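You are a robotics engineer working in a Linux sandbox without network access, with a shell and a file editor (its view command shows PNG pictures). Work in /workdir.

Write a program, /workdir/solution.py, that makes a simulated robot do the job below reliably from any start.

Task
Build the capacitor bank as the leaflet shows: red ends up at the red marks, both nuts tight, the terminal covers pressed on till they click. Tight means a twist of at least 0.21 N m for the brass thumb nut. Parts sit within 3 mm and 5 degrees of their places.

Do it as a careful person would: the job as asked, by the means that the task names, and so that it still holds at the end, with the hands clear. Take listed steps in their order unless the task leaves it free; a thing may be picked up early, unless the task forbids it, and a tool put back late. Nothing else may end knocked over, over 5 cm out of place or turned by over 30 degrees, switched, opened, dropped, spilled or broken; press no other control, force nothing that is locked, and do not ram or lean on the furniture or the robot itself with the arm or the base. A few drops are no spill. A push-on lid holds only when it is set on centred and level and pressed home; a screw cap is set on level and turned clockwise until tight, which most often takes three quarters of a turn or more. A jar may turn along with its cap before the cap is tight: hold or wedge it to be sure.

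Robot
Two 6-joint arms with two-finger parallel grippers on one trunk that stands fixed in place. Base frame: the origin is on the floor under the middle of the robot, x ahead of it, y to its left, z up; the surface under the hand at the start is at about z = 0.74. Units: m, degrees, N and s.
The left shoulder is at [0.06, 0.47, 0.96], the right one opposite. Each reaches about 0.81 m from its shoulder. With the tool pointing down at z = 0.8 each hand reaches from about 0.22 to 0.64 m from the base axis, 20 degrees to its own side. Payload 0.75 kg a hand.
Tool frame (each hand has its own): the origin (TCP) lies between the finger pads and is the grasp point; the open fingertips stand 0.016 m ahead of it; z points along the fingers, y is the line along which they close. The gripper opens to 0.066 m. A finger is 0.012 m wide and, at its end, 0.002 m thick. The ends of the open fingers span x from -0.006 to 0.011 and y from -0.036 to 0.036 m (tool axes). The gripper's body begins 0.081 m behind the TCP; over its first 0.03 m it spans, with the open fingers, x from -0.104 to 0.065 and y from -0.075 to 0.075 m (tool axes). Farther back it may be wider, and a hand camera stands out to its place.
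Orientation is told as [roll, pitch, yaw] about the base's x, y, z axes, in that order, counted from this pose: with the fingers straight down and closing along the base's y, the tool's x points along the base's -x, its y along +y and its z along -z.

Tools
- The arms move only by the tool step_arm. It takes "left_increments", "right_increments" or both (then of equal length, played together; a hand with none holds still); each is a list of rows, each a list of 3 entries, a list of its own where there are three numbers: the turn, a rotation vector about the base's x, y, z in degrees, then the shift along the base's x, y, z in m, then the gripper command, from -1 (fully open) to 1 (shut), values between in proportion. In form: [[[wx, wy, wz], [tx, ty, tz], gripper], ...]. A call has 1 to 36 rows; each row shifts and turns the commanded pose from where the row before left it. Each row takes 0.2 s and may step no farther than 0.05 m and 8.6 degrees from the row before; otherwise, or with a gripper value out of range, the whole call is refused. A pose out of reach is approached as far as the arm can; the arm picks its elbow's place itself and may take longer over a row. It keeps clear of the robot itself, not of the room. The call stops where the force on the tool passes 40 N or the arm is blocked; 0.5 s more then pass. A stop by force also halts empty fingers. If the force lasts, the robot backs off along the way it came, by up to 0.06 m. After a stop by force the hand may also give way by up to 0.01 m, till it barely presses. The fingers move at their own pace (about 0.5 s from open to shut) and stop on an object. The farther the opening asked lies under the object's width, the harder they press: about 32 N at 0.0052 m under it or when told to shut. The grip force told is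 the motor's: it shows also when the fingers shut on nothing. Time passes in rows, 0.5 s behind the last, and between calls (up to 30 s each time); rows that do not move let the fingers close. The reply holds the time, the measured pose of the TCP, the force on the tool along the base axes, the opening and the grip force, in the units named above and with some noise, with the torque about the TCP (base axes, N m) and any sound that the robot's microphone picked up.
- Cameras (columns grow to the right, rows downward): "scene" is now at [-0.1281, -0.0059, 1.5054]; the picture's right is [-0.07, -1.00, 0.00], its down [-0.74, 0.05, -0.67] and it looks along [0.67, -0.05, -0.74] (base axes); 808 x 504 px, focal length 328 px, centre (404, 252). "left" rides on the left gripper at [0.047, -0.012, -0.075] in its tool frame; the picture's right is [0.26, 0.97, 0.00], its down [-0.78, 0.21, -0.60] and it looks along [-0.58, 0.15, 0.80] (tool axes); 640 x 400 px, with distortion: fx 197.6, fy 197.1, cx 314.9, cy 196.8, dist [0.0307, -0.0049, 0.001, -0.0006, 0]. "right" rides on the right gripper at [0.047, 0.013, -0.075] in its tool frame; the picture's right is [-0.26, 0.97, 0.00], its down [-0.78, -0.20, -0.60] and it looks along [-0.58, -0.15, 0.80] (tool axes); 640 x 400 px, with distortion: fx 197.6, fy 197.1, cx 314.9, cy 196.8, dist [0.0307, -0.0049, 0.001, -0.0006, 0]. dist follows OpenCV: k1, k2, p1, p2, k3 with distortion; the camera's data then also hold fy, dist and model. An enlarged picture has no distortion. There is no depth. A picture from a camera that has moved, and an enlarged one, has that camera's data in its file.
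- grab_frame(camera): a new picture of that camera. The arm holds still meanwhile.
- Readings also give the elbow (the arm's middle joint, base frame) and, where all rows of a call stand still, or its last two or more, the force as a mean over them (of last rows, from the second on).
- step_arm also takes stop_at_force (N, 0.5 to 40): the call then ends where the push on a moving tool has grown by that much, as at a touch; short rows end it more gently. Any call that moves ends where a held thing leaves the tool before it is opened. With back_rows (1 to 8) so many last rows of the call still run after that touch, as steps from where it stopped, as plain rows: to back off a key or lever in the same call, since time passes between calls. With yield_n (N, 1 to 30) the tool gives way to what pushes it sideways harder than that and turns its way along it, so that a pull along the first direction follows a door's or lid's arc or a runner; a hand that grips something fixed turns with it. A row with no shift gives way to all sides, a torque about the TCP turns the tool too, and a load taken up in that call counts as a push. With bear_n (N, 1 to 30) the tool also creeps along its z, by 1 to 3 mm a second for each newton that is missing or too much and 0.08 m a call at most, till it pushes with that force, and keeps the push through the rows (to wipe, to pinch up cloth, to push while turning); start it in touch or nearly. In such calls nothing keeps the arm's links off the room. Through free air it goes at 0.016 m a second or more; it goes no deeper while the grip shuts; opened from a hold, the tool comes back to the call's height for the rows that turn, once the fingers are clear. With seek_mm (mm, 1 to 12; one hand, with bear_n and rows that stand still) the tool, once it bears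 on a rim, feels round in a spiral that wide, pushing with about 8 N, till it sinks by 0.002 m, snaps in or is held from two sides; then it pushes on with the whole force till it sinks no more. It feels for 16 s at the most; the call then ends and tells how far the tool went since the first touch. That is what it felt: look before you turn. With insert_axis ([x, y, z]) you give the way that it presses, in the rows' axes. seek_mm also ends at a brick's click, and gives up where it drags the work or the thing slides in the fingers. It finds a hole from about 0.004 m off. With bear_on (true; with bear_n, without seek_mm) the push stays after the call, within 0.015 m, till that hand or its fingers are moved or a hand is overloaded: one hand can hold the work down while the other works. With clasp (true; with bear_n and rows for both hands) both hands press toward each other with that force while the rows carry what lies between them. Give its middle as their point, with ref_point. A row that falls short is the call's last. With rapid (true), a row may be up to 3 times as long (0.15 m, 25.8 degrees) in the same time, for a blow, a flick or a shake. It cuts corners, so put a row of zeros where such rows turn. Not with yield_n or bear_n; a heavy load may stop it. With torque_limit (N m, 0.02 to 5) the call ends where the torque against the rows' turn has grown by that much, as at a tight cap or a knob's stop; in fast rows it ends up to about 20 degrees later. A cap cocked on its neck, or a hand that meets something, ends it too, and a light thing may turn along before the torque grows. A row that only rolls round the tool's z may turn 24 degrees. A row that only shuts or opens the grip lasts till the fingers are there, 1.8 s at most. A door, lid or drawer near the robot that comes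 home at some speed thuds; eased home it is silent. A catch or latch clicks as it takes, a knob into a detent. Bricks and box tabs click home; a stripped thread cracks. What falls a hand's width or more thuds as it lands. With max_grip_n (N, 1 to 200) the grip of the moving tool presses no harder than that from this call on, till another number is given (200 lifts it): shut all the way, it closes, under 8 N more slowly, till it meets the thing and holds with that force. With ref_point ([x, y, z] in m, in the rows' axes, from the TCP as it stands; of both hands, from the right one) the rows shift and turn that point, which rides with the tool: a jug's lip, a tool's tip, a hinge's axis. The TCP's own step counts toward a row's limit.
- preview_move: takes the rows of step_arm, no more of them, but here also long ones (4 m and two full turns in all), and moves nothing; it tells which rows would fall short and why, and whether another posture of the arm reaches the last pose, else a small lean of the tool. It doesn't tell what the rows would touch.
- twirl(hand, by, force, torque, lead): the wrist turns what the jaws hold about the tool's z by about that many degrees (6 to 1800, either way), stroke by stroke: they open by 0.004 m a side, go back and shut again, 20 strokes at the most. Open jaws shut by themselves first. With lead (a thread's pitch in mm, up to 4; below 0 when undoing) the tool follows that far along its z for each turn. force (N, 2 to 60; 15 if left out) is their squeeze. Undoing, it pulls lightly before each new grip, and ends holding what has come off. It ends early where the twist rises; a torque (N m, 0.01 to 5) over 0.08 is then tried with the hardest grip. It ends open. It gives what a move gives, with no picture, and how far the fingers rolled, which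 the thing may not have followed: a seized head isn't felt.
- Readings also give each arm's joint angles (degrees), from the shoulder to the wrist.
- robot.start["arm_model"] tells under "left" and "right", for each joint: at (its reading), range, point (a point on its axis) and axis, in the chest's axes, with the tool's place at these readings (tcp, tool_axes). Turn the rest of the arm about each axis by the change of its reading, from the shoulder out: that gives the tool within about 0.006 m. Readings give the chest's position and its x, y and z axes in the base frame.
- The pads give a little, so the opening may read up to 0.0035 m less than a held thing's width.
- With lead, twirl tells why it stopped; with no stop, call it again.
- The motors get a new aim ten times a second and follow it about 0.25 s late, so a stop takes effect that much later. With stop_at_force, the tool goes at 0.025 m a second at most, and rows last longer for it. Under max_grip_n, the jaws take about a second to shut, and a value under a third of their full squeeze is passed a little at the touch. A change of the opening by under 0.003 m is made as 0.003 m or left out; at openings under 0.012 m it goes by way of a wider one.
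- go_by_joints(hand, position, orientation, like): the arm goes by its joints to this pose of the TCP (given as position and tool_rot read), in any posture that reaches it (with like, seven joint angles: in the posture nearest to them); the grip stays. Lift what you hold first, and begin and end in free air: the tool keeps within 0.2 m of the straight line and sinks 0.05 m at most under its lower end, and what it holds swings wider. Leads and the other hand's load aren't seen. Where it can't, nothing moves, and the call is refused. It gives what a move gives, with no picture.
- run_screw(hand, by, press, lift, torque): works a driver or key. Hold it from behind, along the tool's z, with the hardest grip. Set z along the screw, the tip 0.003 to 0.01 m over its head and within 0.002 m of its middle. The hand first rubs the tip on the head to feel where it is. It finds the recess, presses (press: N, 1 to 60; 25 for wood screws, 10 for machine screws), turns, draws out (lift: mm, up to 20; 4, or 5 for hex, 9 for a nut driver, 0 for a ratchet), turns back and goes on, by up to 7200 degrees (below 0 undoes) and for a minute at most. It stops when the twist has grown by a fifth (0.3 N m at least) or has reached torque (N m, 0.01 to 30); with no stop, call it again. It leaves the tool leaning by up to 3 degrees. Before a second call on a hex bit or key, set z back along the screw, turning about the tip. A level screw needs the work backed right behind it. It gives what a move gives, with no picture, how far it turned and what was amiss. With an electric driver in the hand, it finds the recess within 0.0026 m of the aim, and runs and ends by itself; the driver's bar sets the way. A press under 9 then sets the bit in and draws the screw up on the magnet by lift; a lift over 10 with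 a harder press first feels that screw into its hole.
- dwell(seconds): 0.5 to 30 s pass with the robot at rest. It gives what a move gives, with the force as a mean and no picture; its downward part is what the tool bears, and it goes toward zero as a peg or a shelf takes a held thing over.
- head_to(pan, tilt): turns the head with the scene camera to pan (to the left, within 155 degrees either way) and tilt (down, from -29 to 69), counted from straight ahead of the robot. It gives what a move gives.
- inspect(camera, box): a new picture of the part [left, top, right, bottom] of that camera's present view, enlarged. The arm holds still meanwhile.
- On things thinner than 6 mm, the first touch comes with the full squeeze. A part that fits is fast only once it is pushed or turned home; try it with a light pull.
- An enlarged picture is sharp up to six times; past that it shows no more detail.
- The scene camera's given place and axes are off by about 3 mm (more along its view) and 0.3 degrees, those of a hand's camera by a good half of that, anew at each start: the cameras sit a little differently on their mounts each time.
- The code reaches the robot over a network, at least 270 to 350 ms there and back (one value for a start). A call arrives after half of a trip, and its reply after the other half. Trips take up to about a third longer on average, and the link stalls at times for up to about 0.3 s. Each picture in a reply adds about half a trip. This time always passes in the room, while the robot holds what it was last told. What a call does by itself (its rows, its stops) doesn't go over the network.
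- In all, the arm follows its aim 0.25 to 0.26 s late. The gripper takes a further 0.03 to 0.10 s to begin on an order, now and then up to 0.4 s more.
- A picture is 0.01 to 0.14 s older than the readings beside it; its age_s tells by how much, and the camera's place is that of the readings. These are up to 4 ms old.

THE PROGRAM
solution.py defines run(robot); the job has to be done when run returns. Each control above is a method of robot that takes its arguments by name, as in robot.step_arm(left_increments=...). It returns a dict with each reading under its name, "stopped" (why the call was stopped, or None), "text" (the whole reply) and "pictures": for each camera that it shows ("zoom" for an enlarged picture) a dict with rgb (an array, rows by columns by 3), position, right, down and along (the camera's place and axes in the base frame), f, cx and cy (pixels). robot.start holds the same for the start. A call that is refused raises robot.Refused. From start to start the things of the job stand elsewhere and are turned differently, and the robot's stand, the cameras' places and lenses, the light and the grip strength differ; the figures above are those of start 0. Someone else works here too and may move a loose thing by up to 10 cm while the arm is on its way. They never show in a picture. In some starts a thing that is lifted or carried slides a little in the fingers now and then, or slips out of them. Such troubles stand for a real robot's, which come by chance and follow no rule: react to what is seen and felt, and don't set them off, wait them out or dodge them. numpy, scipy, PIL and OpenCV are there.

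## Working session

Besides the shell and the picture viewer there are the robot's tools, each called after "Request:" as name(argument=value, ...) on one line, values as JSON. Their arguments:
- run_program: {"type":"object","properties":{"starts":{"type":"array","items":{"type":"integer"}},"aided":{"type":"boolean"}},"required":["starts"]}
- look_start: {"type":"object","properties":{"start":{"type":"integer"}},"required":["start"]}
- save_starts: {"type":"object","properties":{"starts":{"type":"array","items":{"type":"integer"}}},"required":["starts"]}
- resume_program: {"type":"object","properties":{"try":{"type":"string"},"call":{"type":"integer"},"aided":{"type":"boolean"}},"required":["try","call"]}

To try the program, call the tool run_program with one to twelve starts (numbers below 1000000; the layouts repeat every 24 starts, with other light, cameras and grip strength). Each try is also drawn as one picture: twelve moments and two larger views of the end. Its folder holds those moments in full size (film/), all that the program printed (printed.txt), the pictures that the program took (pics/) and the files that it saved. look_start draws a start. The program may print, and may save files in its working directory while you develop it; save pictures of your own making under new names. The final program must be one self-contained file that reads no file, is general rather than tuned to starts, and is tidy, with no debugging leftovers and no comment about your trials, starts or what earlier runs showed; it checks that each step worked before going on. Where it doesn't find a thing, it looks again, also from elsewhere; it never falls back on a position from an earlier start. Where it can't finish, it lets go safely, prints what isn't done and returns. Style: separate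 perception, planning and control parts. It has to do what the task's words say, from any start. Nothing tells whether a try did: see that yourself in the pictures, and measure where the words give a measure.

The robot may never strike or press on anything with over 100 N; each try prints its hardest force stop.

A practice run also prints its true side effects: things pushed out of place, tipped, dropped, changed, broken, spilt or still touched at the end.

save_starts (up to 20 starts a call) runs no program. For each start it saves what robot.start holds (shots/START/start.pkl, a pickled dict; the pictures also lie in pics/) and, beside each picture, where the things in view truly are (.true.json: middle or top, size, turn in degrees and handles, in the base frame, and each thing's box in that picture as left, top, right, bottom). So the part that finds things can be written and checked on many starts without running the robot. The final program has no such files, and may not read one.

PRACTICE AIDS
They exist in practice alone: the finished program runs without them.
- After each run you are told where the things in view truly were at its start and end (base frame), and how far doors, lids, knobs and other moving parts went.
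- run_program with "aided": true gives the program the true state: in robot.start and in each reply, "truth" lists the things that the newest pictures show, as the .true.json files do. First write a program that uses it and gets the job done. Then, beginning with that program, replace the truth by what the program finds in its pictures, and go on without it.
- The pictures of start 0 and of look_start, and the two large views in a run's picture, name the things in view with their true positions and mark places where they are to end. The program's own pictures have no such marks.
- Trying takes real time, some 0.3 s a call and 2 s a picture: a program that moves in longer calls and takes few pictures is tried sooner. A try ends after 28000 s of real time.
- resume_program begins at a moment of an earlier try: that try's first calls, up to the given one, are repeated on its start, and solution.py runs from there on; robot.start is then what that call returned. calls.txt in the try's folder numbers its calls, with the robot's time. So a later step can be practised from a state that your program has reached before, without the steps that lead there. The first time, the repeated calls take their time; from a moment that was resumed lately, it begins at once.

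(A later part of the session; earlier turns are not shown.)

```bash
cd /workdir/dev; cat src/77_fasten.py; cat src/80_main.py
```

```text
# ======================================================================================
# Control: screwing down the nuts and pressing on the covers
# ======================================================================================

PITCH = 1.25 * MM
CLEAR = 1.7 * MM          # a nut that is seen this high over the bar surely still runs free
SNUG, FIRM = 0.2, 0.42    # N m at the wrist's motor, of which about 0.04 is the wrist's own friction
ASTRIDE = width_of("nut") + 11 * MM


def is_tightened(place, wanted):
    """Whether a nut has taken a twist. Where the fingers keep slipping, a lesser one will do, if it still is tight."""
    enough = np.interp(len(place.twists), (3, 5, 8, 14), (FIRM, 0.35, 0.30, 0.27))
    return max(place.twists, default=0) >= min(wanted, enough)


class Fitter(Worker):
    """The robot's skills with parts that have to be made fast."""

    def nut_height(self, arm, place):
        """Measures how far a nut stands above the bar."""
        nut = place.part
        self.take_bearings(arm)
        if not self.sight(arm.side, nut, slack((0.4, 0.4, 1.5), (0.4, 0.4, 0))):
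            raise Trouble(f"{place.name} doesn't show on its post")
        seat = self.seat_for(place)
        nut.T = nut.seat = shifted(seat, Z * (nut.p[2] - seat[2, 3]))
        note("HEIGHT", place.name, round((nut.p[2] - seat[2, 3]) * 1e3, 2))  #DEV
        return nut.p[2] - seat[2, 3]

    def astride(self, arm, place):
        """The tool's pose for turning a nut, at the wrist's present roll."""
        stance, _ = turning_stance(arm, self.seat_for(place))
        return stance @ pose(R=about(2, arm.q[5] - arm.calibration.joints(stance)[5]))

    def straddle(self, arm, place):
        """Lowers the open fingers on both sides of a nut, clear of the bar and well down the knurl."""
        spare = 0.5 * max(place.part.p[2] - self.seat_for(place)[2, 3] - MM, 0)
        for attempt in range(7):
            goal, leeway = shifted(self.astride(arm, place), Z * spare), 0.25 * MM * attempt
            miss = twist_between(goal @ pose(Z * TIP), arm.T @ pose(Z * TIP))
            note("  straddle", tw(miss))  #DEV
            centred, level = size(miss[:2]) < 1.8 * MM + leeway, size(miss[3:]) < 3 * DEG
            if centred and level and abs(miss[2]) < 1.6 * MM + spare + leeway / 2:
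                return
            if size(miss[:2]) > 6 * MM and miss[2] < 0.012:
                break
            arm.steer(goal)
            arm.relax()
        raise Trouble(f"the fingers don't come to {place.name}")

    def reach_nut(self, arm, place):
        """Brings the open fingers to just above a nut."""
        stance, _ = turning_stance(arm, self.seat_for(place))
        note("reach", arm.side, angle(stance[:3, 2], -Z) / DEG, _ / DEG)  #DEV
        self.travel(arm, backed(stance, 0.04), ASTRIDE)
        for gap in (0.025, 0.012):
            self.nut_height(arm, place)
            arm.glide(backed(self.astride(arm, place), gap))

    def feel_bar(self, arm, place):
        """Touches the bar beside a nut, so as to know how low the fingertips may go."""
        stance = self.astride(arm, place)
        corner = carry(stance, Z * TIP)[2] - 6 * MM * np.sin(angle(stance[:3, 2], -Z))
        self.feel(arm, shifted(stance, Z * (self.seat_for(place)[2, 3] - corner)))
        arm.glide(self.astride(arm, place), free=False)

    def grip_nut(self, arm, place, roll, grip=1.0):
        """Lifts the open fingers, rolls them to an angle, lowers them and shuts them on a nut."""
        if abs(roll - arm.q[5]) > 70 * DEG:
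            arm.glide(backed(self.astride(arm, place), 0.009))
        arm.roll(roll)
        self.straddle(arm, place)
        arm.set_grip(grip)
        self.unsettle()
        if abs(arm.opening - width_of("nut")) > 2 * MM:
            raise Trouble(f"the fingers missed {place.name}")

    def leave_nut(self, arm, place):
        """Opens the fingers and tells how high the nut stands."""
        note("rolled", round(arm.opening * 1e3, 1), tw(twist_between(self.astride(arm, place), arm.T)), arm.force, arm.torque)  #DEV
        arm.set_grip(grip_command(ASTRIDE))
        self.unsettle()
        return self.nut_height(arm, place)

    def run_down(self, arm, place):
        """Spins a nut down till it is just clear of the bar. Its height is both reckoned and seen."""
        nut, height = place.part, self.nut_height(arm, place)
        allowed = 2 * np.pi * (height / PITCH + 3)
        while allowed > 0:
            left = (height - CLEAR) / PITCH * 2 * np.pi
            if left < 90 * DEG:
                return
            sweep = min(left, 2 * turning_stance(arm, self.seat_for(place))[1])
            self.grip_nut(arm, place, -sweep / 2, grip_command(width_of("nut") - 0.0045))
            arm.roll(sweep / 2)
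            height, allowed = height - PITCH * sweep / (2 * np.pi), allowed - sweep
            nut.T = nut.seat = shifted(self.seat_for(place), Z * height)
            height += 0.1 * np.sqrt(sweep) * (self.leave_nut(arm, place) - height)
            note("  filtered", round(height * 1e3, 2))  #DEV
        raise Trouble(f"{place.name} doesn't run down")

    def stroke(self, arm, place, wanted):
        """Turns a nut with the hardest grip, a little at a time, till the wrist feels a twist or the fingers slip.

        Hard twists are made with the fingers closing across the arm's plane, where they hold best.
        Tells the greatest twist felt.
        """
        stance, limit = turning_stance(arm, self.seat_for(place))
        roll, end = np.clip(np.array((-35, 50) if wanted > SNUG else (-100, 130)) * DEG, -limit, limit)
        skewed, felt, peak = 0.3 * np.sin(angle(stance[:3, 2], -Z)), [0, 0], 0
        self.grip_nut(arm, place, roll)
        start = arm.T[:3, 3]
        while roll < end and peak < wanted and size(arm.T[:3, 3] - start) < 2.5 * MM:
            roll += (8 if wanted > SNUG or max(felt) > 0.15 else 16) * DEG
            arm.roll(roll)
            felt = [felt[1], -arm.torque @ arm.T[:3, 2] - skewed]
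            peak = max(peak, np.mean(felt))
            note("twist", place.name, round(roll / DEG), round(arm.q[5] / DEG, 1), round(felt[1], 2), (arm.T[:3, 3] - start) * 1e3)  #DEV
        return peak

    def twist(self, arm, place, wanted, back):
        """Tightens a nut to a twist, stroke by stroke, and then turns it back by an angle."""
        limit = turning_stance(arm, self.seat_for(place))[1]
        for _ in range(20):
            peak = self.stroke(arm, place, wanted)
            arm.roll(arm.q[5] - (peak >= wanted) * min(back, 2 * limit) - DEG)
            if self.leave_nut(arm, place) < CLEAR + MM and peak >= SNUG:
                place.twists.append(peak)
            if is_tightened(place, wanted):
                return
        raise Trouble(f"{place.name} doesn't get tight")

    def fasten(self, first, second):
        """Tightens both nuts evenly, so that the bar stays level. The idle hand holds the holder by the other nut."""
        hands = {place: self.nearest(place.part) for place in (first, second)}
        for place in (first, second):
            self.reach_nut(hands[place], place)
            self.feel_bar(hands[place], place)
            self.run_down(hands[place], place)
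            checkpoint(self, place.name + " down")  #DEV
        for place, other, wanted, back in ((second, first, SNUG, 80 * DEG), (first, second, SNUG, 0),
                                           (second, first, FIRM, 0), (first, second, FIRM, 0)):
            if not is_tightened(place, wanted):
                self.grip_nut(hands[other], other, 0)
                self.nut_height(hands[place], place)
                self.twist(hands[place], place, wanted, back)
                self.leave_nut(hands[other], other)
        for arm in hands.values():
            arm.glide(backed(arm.T, 0.04))

    def press_home(self, arm, point, pushes):
        """Pushes down harder and harder till something clicks."""
        for newtons in pushes:
            if "snap" not in self.rig.heard:
                arm.press(point, newtons)
                note("press", newtons, arm.force, arm.T[:3, 3] * 1e3)  #DEV
        self.unsettle()

    def press_held(self, arm):
        self.press_home(arm, arm.load.p, (6, 10, 14, 18))

    def click_on(self, place):
        """Presses a cover that didn't click as it was held, with the shut fingertips on its top."""
        arm = self.nearest(place.part)
        for _ in range(3):
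            if "snap" in self.rig.heard:
                return
            self.park(self.rig.partner(arm))
            top = place.part.seat @ pose(Z * place.part.shape.bounds[1][2])
            grips = [(cost, top @ spin @ pose(R=grip[:3, :3]) @ pose(-Z * TIP))
                     for cost, grip in grips_from_above(place.kind) for spin in spins(place.kind)]
            _, tool = best_stance(arm, self.room(arm, place.part), grips, 0, 0.03)
            if tool is None:
                break
            self.travel(arm, shifted(tool, Z * 0.025), 0)
            self.take_bearings(arm)
            for gap in (0.01, 0.004, 0.002):
                arm.steer(shifted(tool, Z * gap))
            self.press_home(arm, top[:3, 3], (3, 8, 14, 20, 25, 30))
            arm.glide(shifted(tool, Z * 0.03), free=False)
        if "snap" not in self.rig.heard:
            raise Trouble(f"the {place.name} doesn't click")
# ======================================================================================
# Control: the job, step by step
# ======================================================================================

class Builder(Fitter):
    """Works through the leaflet, and picks up the thread again after a trouble."""

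    def __init__(self, robot):
        super().__init__(robot)
        self.places = leaflet()

    def steps(self):
        """The job's steps, each with its name."""
        steps = [("finding the parts", self.prepare)]
        steps += [(place.name, functools.partial(self.fill, place)) for place in self.places]
        nuts = [place for place in self.places if place.kind == "nut"]
        steps.insert(-2, ("tightening the nuts", functools.partial(self.fasten, *nuts)))
        return steps + [("clearing the hands", self.clear_away)]

    def clear_away(self):
        for arm in (self.rig.right, self.rig.left):
            self.park(arm)

    def prepare(self):
        self.clear_away()
        self.survey()
        for arm in (self.rig.left, self.rig.right):
            self.park(self.rig.partner(arm))
            self.calibrate(arm)
            self.feel_floor(arm)

    def refill(self, place):
        """Fills a place anew whose cell has fallen over."""
        place.part, arm = None, self.rig.laden
        if self.missing("cell"):
            self.look_in(place)
        if place.part is None:
            if self.missing("cell"):
                raise Trouble(f"{place.name} has fallen over")
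            if arm and (arm.load.kind != "cell" or any(map(self.over_holder, self.loose))):
                self.lay_down(arm)
            self.fill(place)

    def fill(self, place):
        for earlier in self.places[:self.places.index(place)]:
            if earlier.kind == "cell" and earlier.part not in self.seated:
                self.refill(earlier)
        if place.kind == "spacer" and not self.rig.laden:
            self.clear_away()
            if self.strike_toppled(self.rig.close_up("scene", self.holder)):
                raise Trouble("a cell has fallen over")
        if place.part is None and self.missing(place.kind):
            self.look_in(place)
        if place.part is None:
            empty = [other for other in self.places if other.kind == place.kind and other.part is None]
            ys = [(self.holder.T @ other.T)[1, 3] for other in empty]
            arm = self.fetch_cell(place) if place.kind == "cell" else self.fetch(place, sum(y > ys[0] for y in ys))
            self.put(arm, place, self.press_held if place.kind.endswith("cover") else None)
        if place.kind.endswith("cover"):
            self.click_on(place)

    def back_off(self, arm):
        """Lets go of all but its load, and lifts a hand clear of the work."""
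        if arm.load and abs(arm.opening - width_of(arm.load.kind)) > 5 * MM:
            arm.load = None
        if not arm.load:
            arm.set_grip(grip_command(arm.opening + 0.008))
        rise = 0.03
        if arm.load and self.over_holder(arm.load):
            rise = min(self.holder.p[2] + POST_TOP * MM + 0.012 - guides(arm.load)[:, 2].min(), 0.08)
        goal = shifted(arm.T, Z * rise) if arm.load else backed(arm.T, rise, Z)
        if rise > 0 and Room(self.rig.partner(arm).bodies(), []).clearance(hand_bodies(goal, arm.opening), 0) > 0.01:
            arm.glide(goal, free=False)
        arm.recall_command()

    def recover(self, afresh):
        """Draws both hands back and looks over the table. Afresh, it lays down its load and looks from above too."""
        for arm in self.rig.arms.values():
            self.back_off(arm)
        for arm in self.rig.arms.values():
            if afresh and arm.load and arm.load.kind != "cell":
                self.lay_down(arm)
        self.clear_away()
        if self.holder:
            self.survey_again()
            if afresh:
                self.look_around()

    def persist(self, step):
        """Does a step, if need be several times."""
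        for attempt in range(6):
            try:
                if attempt:
                    self.recover(attempt in (2, 4))
                return step()
            except (Trouble, self.rig.robot.Refused) as trouble:
                note("TROUBLE", trouble)  #DEV
                checkpoint(self, "trouble")  #DEV
                last = trouble
        raise Trouble(str(last))

    def give_up(self):
        """Lays down what the hands hold and takes them away, as far as that can be done."""
        for action, arm in itertools.product((self.back_off, self.lay_down, self.park), self.rig.arms.values()):
            if arm.load or action != self.lay_down:
                try:
                    action(arm)
                except (Trouble, self.rig.robot.Refused) as trouble:
                    print(f"While stopping: {trouble}.")

    def build(self):
        steps = self.steps()
        for number, (name, step) in enumerate(steps):
            if number < getattr(self, "first", 0): continue  #DEV
            self.number = number; checkpoint(self, name)  #DEV
            try:
                self.persist(step)
            except Trouble as trouble:
                self.give_up()
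                print(f"Stopped, as {trouble}. Not done: {', '.join(name for name, _ in steps[number:])}.")
                return
        twists = " and ".join(f"{max(place.twists):.2f}" for place in self.places if place.kind == "nut")
        print(f"The capacitor bank is built. Both covers clicked, and the wrist felt {twists} N m at the nuts.")


def run(robot):
    Builder(robot).build()
```

```bash
cd /workdir/dev; cat src/60_control.py; grep -n "class Place" -A45 src/50_grips.py
```

```text
# ======================================================================================
# Control: moving the arms and taking pictures
# ======================================================================================

class Trouble(Exception):
    """A step didn't work out."""


def camera_pose(picture):
    axes = np.array([picture["right"], picture["down"], picture["along"]]).T
    return pose(picture["position"], Rotation.from_matrix(axes).as_matrix())


def read_pose(reply, side):
    tilt = Rotation.from_euler("xyz", reply[side + "_tool_rot"], degrees=True).as_matrix()
    return pose(reply[side + "_position"], tilt @ FINGERS_DOWN)


def grip_command(opening):
    return float(np.clip((0.0325 - opening) / 0.0335, -1, 1))


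GIVE = np.array([0.23, 0.33, 0.15, 1.0, 1.0, 0]) * DEG   # how far each joint gives way to 1 N m
JOLT = np.array([0.06, 0.1, 0.12, 0.05, 0.06, 0.1]) * DEG   # by how much each joint misses a small step


class Arm:
    """One arm. Its soft joints sag and stick, so each command leads its joint by an amount learnt on the way."""

    def __init__(self, rig, side):
        start = rig.robot.start
        self.rig, self.side, self.aside = rig, side, 1 if side == "left" else -1
        self.chain = Chain(np.array(start["chest position"]) + (0.06, 0.47 * self.aside, 0))
        read = read_pose(start, side)
        self.calibration = Calibration(self.chain, inverse(read) @ camera_pose(start["pictures"][side]))
        self.q, self.grip = self.chain.joints(read), -1.0
        self.load, self.hold = None, None   # the body in the hand and its pose in the tool's frame
        self.trim = np.zeros((2, 6))        # what the leads lack, going backward and forward
        self.adrift = True                  # whether the command is only reckoned
        self.take(start)
        self.recall_command()

    @property
    def T(self):
        return self.calibration.pose(self.q)

    def take(self, reply):
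        self.opening, self.force = reply[self.side + "_grip_width"], np.array(reply[self.side + "_force"])
        self.torque, self.angles = np.array(reply[self.side + "_ft_torque"]), reply[self.side + "_joint angles"]
        self.stands_at(read_pose(reply, self.side))

    def stands_at(self, read):
        self.calibration.travel(size(twist_between(self.chain.pose(self.q), read) * np.repeat([1, 0.2], 3)))
        self.q = self.chain.joints(read)
        if self.load:
            self.load.T = self.T @ self.hold

    def bodies(self, q=None, opening=None):
        """The arm's own bodies and what it holds, at a posture."""
        q = self.q if q is None else q
        load = [Body(self.load.shape, self.calibration.pose(q) @ self.hold)] if self.load else []
        return load + arm_bodies(self.calibration, q, self.opening if opening is None else opening)

    def lead(self, q, heading):
        """The command less the joint angle, for joints that go forward (1), backward (-1) or rest (0)."""
        _, elbow, wrist, _ = self.chain.unfold(q)
        reach, forearm = (size((wrist - joint)[:2]) for joint in (self.chain.shoulder, elbow))
        sag = np.array([0, -3.1 * reach, -1.5 * forearm, 0, 0, 0]) * DEG
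        play = np.array([0.12, 2.3 * reach, 1.4 * forearm, 0.12, 0.2, 0.2]) * DEG
        return sag + play * heading + self.trim.mean(0) + np.diff(self.trim, axis=0)[0] * heading / 2

    def recall_command(self):
        """Reckons the present command from the friction that shows in the force reading. For a hand in free air."""
        _, elbow, wrist, axes = self.chain.unfold(self.q)
        pivots = self.chain.shoulder, self.chain.shoulder, elbow
        torques = [axis @ np.cross(wrist - pivot, self.force) for axis, pivot in zip(axes, pivots)]
        friction = np.r_[(0, 0.2 * DEG, 0) - GIVE[:3] * torques, 0, 0, 0]
        self.command, self.adrift = self.chain.pose(self.q + self.lead(self.q, 0) + friction), True

    def anchor(self):
        """Makes the reckoned command the true one. For a hand in free air."""
        tilt = Rotation.from_matrix(self.command[:3, :3] @ FINGERS_DOWN).as_euler("xyz", degrees=True)
        try:
            self.rig.call("go_by_joints", hand=self.side, position=self.command[:3, 3].tolist(),
                          orientation=tilt.tolist(), like=list(self.angles))
            self.adrift = False
        except self.rig.robot.Refused:
            note("anchor refused")  #DEV
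            self.recall_command()

    def row(self, T):
        """The row that takes the command to a pose, rounded as the robot rounds it."""
        step = twist_between(self.command, T)
        shift, spin = step[:3].round(4), (step[3:] / DEG).round(2)
        self.command = nudged(self.command, np.r_[shift, spin * DEG])
        return [spin.tolist(), shift.tolist(), self.grip]

    def between(self, start, goal, pace):
        """Joint commands from one to another, at most pace metres apart, and closer where the arm is stretched."""
        shares, loads = np.linspace(0, 1, 13), []
        for q in start + shares[:, None] * (goal - start):
            twist, slow = self.chain.rates(q) @ (goal - start), np.interp(q[2] / DEG, (45, 65), (1, 6))
            loads.append(max(size(twist[:3]) / min(pace, 0.009 * slow), size(twist[3:]) / min(pace * 6, 0.13),
                             np.abs(goal - start).max() / 0.2, abs(goal - start)[2] / (1.5 * DEG * slow), 1e-6))
        spent = np.r_[0, np.cumsum(np.maximum(loads[1:], loads[:-1]))] / 12
        return [start + share * (goal - start)
                for share in np.interp(np.linspace(0, spent[-1], int(spent[-1]) + 2)[1:], spent, shares)]

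    def send(self, poses):
        """Commands one pose after another. Tells why the arm stopped short, if it did."""
        for first in range(0, len(poses), 36):
            rows = [self.row(T) for T in poses[first:first + 36]]
            reply = self.rig.call("step_arm", **{self.side + "_increments": rows})
            stopped = reply["stopped"] or f"{self.side} hand out of reach" in reply["text"] and "out of reach"
            if stopped:
                self.command = self.chain.pose(self.q)
                self.adrift = self.rig.partner(self).adrift = True
                return stopped

    def follow(self, postures, pace=0.03, free=True):
        """Moves through postures. In free air it learns from how far it falls short.

        Tells whether it came through: a stretched arm can be stopped by its own friction, which reads as a force.
        """
        path, last = [self.chain.joints(self.command)], self.q
        for q in postures:
            heading = np.clip((q - last) / (0.06 * DEG), -1, 1)
            taken_up = last + self.lead(last, heading)
            if np.abs(taken_up - path[-1]).max() > 0.6 * DEG and free:
                path += self.between(path[-1], taken_up, 0.04)
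            path += self.between(path[-1], q + self.lead(q, heading), pace)
            last = q
        if np.abs(path[-1] - path[-2]).max() > 1.2 * DEG:
            path[-1:] = [path[-2] + share * (path[-1] - path[-2]) for share in (0.55, 0.85, 1, 1)]
        stopped = self.send([self.chain.pose(q) for q in path[1:]])
        if stopped and "reach" not in stopped and not ("force" in stopped and self.q[2] < 55 * DEG):
            raise Trouble(f"the {self.side} hand {'lost its load' if 'held' in stopped else 'met something'}")
        if free and np.abs(last - self.q).max() > 2.5 * DEG and not stopped:
            self.recall_command()
        elif free and not stopped:
            shares = np.clip([-heading, heading], 0, 1)
            shares[:, 3:] = 1
            shares[:, 1:3] *= np.sin(min(last[2] - self.chain.BENT, np.pi / 2))
            short = np.clip(last - self.q, -0.6 * DEG, 0.6 * DEG)
            self.trim = np.clip(self.trim + 0.4 * shares * short, -1.5 * DEG, 1.5 * DEG)
        return not stopped

    def line(self, goal):
        """Postures along the straight way to a pose."""
        way = twist_between(self.T, goal)
        count = int(max(size(way[:3]) / 0.02, size(way[3:]) / 0.2)) + 1
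        return [self.calibration.joints(nudged(self.T, way * k / count)) for k in range(1, count + 1)]

    def glide(self, goal, free=True):
        self.follow(self.line(goal), 0.01, free)

    def steer(self, goal, points=None, free=True):
        """A short, exact move that places some points. A joint rests where its jolt would do more harm than good."""
        whole, rates = self.calibration.joints(goal) - self.q, self.chain.rates(self.q)
        ways = (carry(self.T, [Z * TIP]) if points is None else points) - self.T[:3, 3]
        effect = np.vstack([(rates[:3] + np.cross(rates[3:].T, way).T) * [[1], [1], [0.35]] for way in ways]
                           + [rates[3:] * 0.03])
        harm = (np.linalg.norm(effect, axis=0) * JOLT) ** 2
        steps = [np.linalg.lstsq(effect * moving, effect @ whole, rcond=None)[0] * moving
                 for moving in itertools.product((0, 1), repeat=6)]
        step = min(steps, key=lambda step: size(effect @ (step - whole)) ** 2 + harm @ (step != 0))
        self.follow([self.q + step], 0.008 if size(goal[:3, 3] - self.T[:3, 3]) > 0.008 else 0.003, free)

    def press(self, point, newtons):
        """Bears straight down at a point, from where the tool rests."""
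        torques = -self.chain.rates(self.q).T @ np.r_[Z, np.cross(point - self.T[:3, 3], Z)] * newtons
        goal = self.q + self.lead(self.q, np.sign(torques)) + GIVE * torques
        path = self.between(self.chain.joints(self.command), goal, 0.002)
        self.send([self.chain.pose(q) for q in path + [goal]])

    def roll(self, to, pace=22 * DEG):
        """Turns only the last joint, to an angle."""
        sweep = to - self.chain.joints(self.command)[5]
        count = int(abs(sweep) / pace) + 1
        if self.send([self.command @ pose(R=about(2, sweep * min(k + 1, count) / count)) for k in range(count + 1)]):
            raise Trouble(f"the {self.side} wrist was stopped")

    def relax(self):
        """Takes the strain off the joints."""
        self.follow([self.q], free=False)

    def set_grip(self, grip):
        self.grip = grip
        self.send([self.command] * 3)


class Rig:
    """The robot: its two arms and its cameras."""

    def __init__(self, robot):
        self.robot = robot
        self.arms = {side: Arm(self, side) for side in ("left", "right")}
        self.left, self.right = self.arms.values()
        self.wide = dict(robot.start["pictures"])   # the last whole picture of each camera
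        self.white = {}
        self.scene_error = np.eye(4)
        self.heard = ""

    @property
    def laden(self):
        """The arm that holds something, if one does."""
        return next((arm for arm in self.arms.values() if arm.load), None)

    def partner(self, arm):
        return self.left if arm is self.right else self.right

    def call(self, name, **arguments):
        reply = getattr(self.robot, name)(**arguments)
        self.heard += reply.get("heard", "")
        if "left_position" in reply:
            for arm in self.arms.values():
                arm.take(reply)
        return reply

    def as_view(self, camera, picture):
        arm, white = self.arms.get(camera), self.white.get(camera, (1, 1, 1))
        if arm is None:
            view = View(picture, self.scene_error @ camera_pose(picture), np.eye(4), white)
        else:
            view = View(picture, arm.T, arm.calibration.mount, white)
        for other in self.arms.values():
            own = arm_bodies(other.calibration, other.q, other.opening)
            view.screens += own[1:3] if other is arm else own
        return view

    def picture(self, camera, box=None):
        if box is None:
            picture = self.wide[camera] = self.call("grab_frame", camera=camera)["pictures"][camera]
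        else:
            picture = self.call("inspect", camera=camera, box=[int(edge) for edge in box])["pictures"]["zoom"]
        if camera in self.arms:
            self.arms[camera].stands_at(camera_pose(picture) @ inverse(self.arms[camera].calibration.given_mount))
        return picture

    def view(self, camera):
        picture = self.picture(camera)
        if camera not in self.white:
            self.white[camera] = white_of(self.as_view(camera, picture))
        return self.as_view(camera, picture)

    def extent(self, camera, points):
        """The corners of the box round some points in a camera's picture, and that picture's size."""
        frame = np.array(self.wide[camera]["rgb"].shape[1::-1])
        pixels = self.as_view(camera, self.wide[camera]).project(points)
        pixels = pixels[pixels[:, 0] > -1e4].clip(0, frame)
        return (pixels.min(0), pixels.max(0), frame) if len(pixels) else (0 * frame, frame, frame)

    def zoom(self, camera, points):
        """An enlarged view that holds some points."""
        low, high, frame = self.extent(camera, np.array(points))
        span = (frame * np.clip(((high - low) / frame).max(), 1 / 6, 0.95)).astype(int)
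        corner = ((low + high - span) / 2).clip(0, frame - span).astype(int)
        return self.as_view(camera, self.picture(camera, [*corner, *(corner + span)]))

    def close_up(self, camera, body):
        points = carry(body.T, body.shape.probes[::5])
        return self.zoom(camera, np.vstack([points + 0.015 * way for way in (X, -X, Y, -Y)]))

    def panorama(self, area):
        """The scene camera's view of an area of the table, enlarged four times."""
        self.view("scene")
        low, high, frame = self.extent("scene", corners_over(area, 0.08))
        span, tiles = frame // 4, {}
        for corner in itertools.product(*(range(int(a), int(b), c) for a, b, c in zip(low, high, span))):
            corner = np.minimum(corner, frame - span)
            tiles[(*corner, *(corner + span))] = self.picture("scene", [*corner, *(corner + span)])
        view = self.as_view("scene", stitch(self.wide["scene"], tiles))
        view.plain = 0.0
        return view
5:class Place:
6-    """Where a part belongs in the holder's frame, how deep it sinks in its guides, and what it is slipped over."""
7-
8-    def __init__(self, name, kind, y, z, depth, over=(), rest=0, R=np.eye(3)):
9-        self.name, self.kind, self.T, self.depth = name, kind, pose((0, y * MM, z * MM), R), depth * MM
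10-        self.rest = rest * MM   # how far above its place the part stops, till it is screwed or pressed down
11-        self.leeway = 0.0 if depth else 3 * MM   # a place without guides need not be met exactly
12-        self.over, self.part = over, None
13-        self.twists = []   # of a nut: the most that the wrist felt in each stroke, once the nut was down
14-
15-
16-def leaflet():
17-    cells = [Place(f"cell {k + 1}", "cell", y, 45, 8, R=end_frame((-1) ** k)[:3, :3]) for k, y in enumerate(SLOTS)]
18-    red, white = (Place(kind, kind, SLOTS[k], 85, 4.5, [cells[k]])
19-                  for kind, k in (("red terminal", 0), ("white terminal", 5)))
20-    return [*(Place(f"bottom link {k + 1}", "link", SLOTS[2 * k] - 26, 2.5, 4.5) for k in range(3)),
21-            *cells,
22-            Place("spacer", "spacer", 0, 67, 54),
23-            *(Place(f"top link {k // 2 + 1}", "link", SLOTS[k] - 26, 87.5, 4.5, cells[k:k + 2]) for k in (1, 3)),
24-            red, white,
25-            Place("clamp bar", "bar", 0, 95, 28),
26-            *(Place(f"nut {k + 1}", "nut", y, 100, 18, rest=8) for k, y in enumerate(POSTS[::-1])),
27-            Place("red cover", "red cover", SLOTS[0], 102.5, 16, [red]),
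28-            Place("black cover", "black cover", SLOTS[5], 102.5, 16, [white])]
29-
30-
31-def shelves(kind):
32-    """The spots on the half-built bank where a small part can be set down, for the other hand to take it."""
33-    if kind.endswith("terminal"):
34-        return [Place(f"{kind} on a link", kind, y, 90, 0) for y in (-52, 52)]
35-    if kind == "nut" or kind.endswith("cover"):
36-        return [Place(f"{kind} on the bar", kind, y, 100, 0) for y in (-80, -40, 0, 40, 80)]
37-    return []
38-
39-
40-TIP = 16.3 * MM   # from the tool's origin to the fingertips
41-WIDEST = 66 * MM
42-FINGERS_DOWN = np.diag([-1.0, 1, -1])   # the tool's axes from which the robot counts roll, pitch and yaw
43-# By a kind's last word, in millimetres: the width gripped, the height of the pinch, the lowest height of a fingertip.
44-PINCH = {"link": (23.8, 0, -1.8), "spacer": (58, 0, -7), "bar": (34, 0, -10), "terminal": (18, 11, 7.2),
45-         "nut": (27.1, 8.4, 2.5), "cover": (20, 11, 6), "cell": (46, 26, 12)}
46-
47-
48-def width_of(kind):
49-    return PINCH[kind.split()[-1]][0] * MM
50-
```

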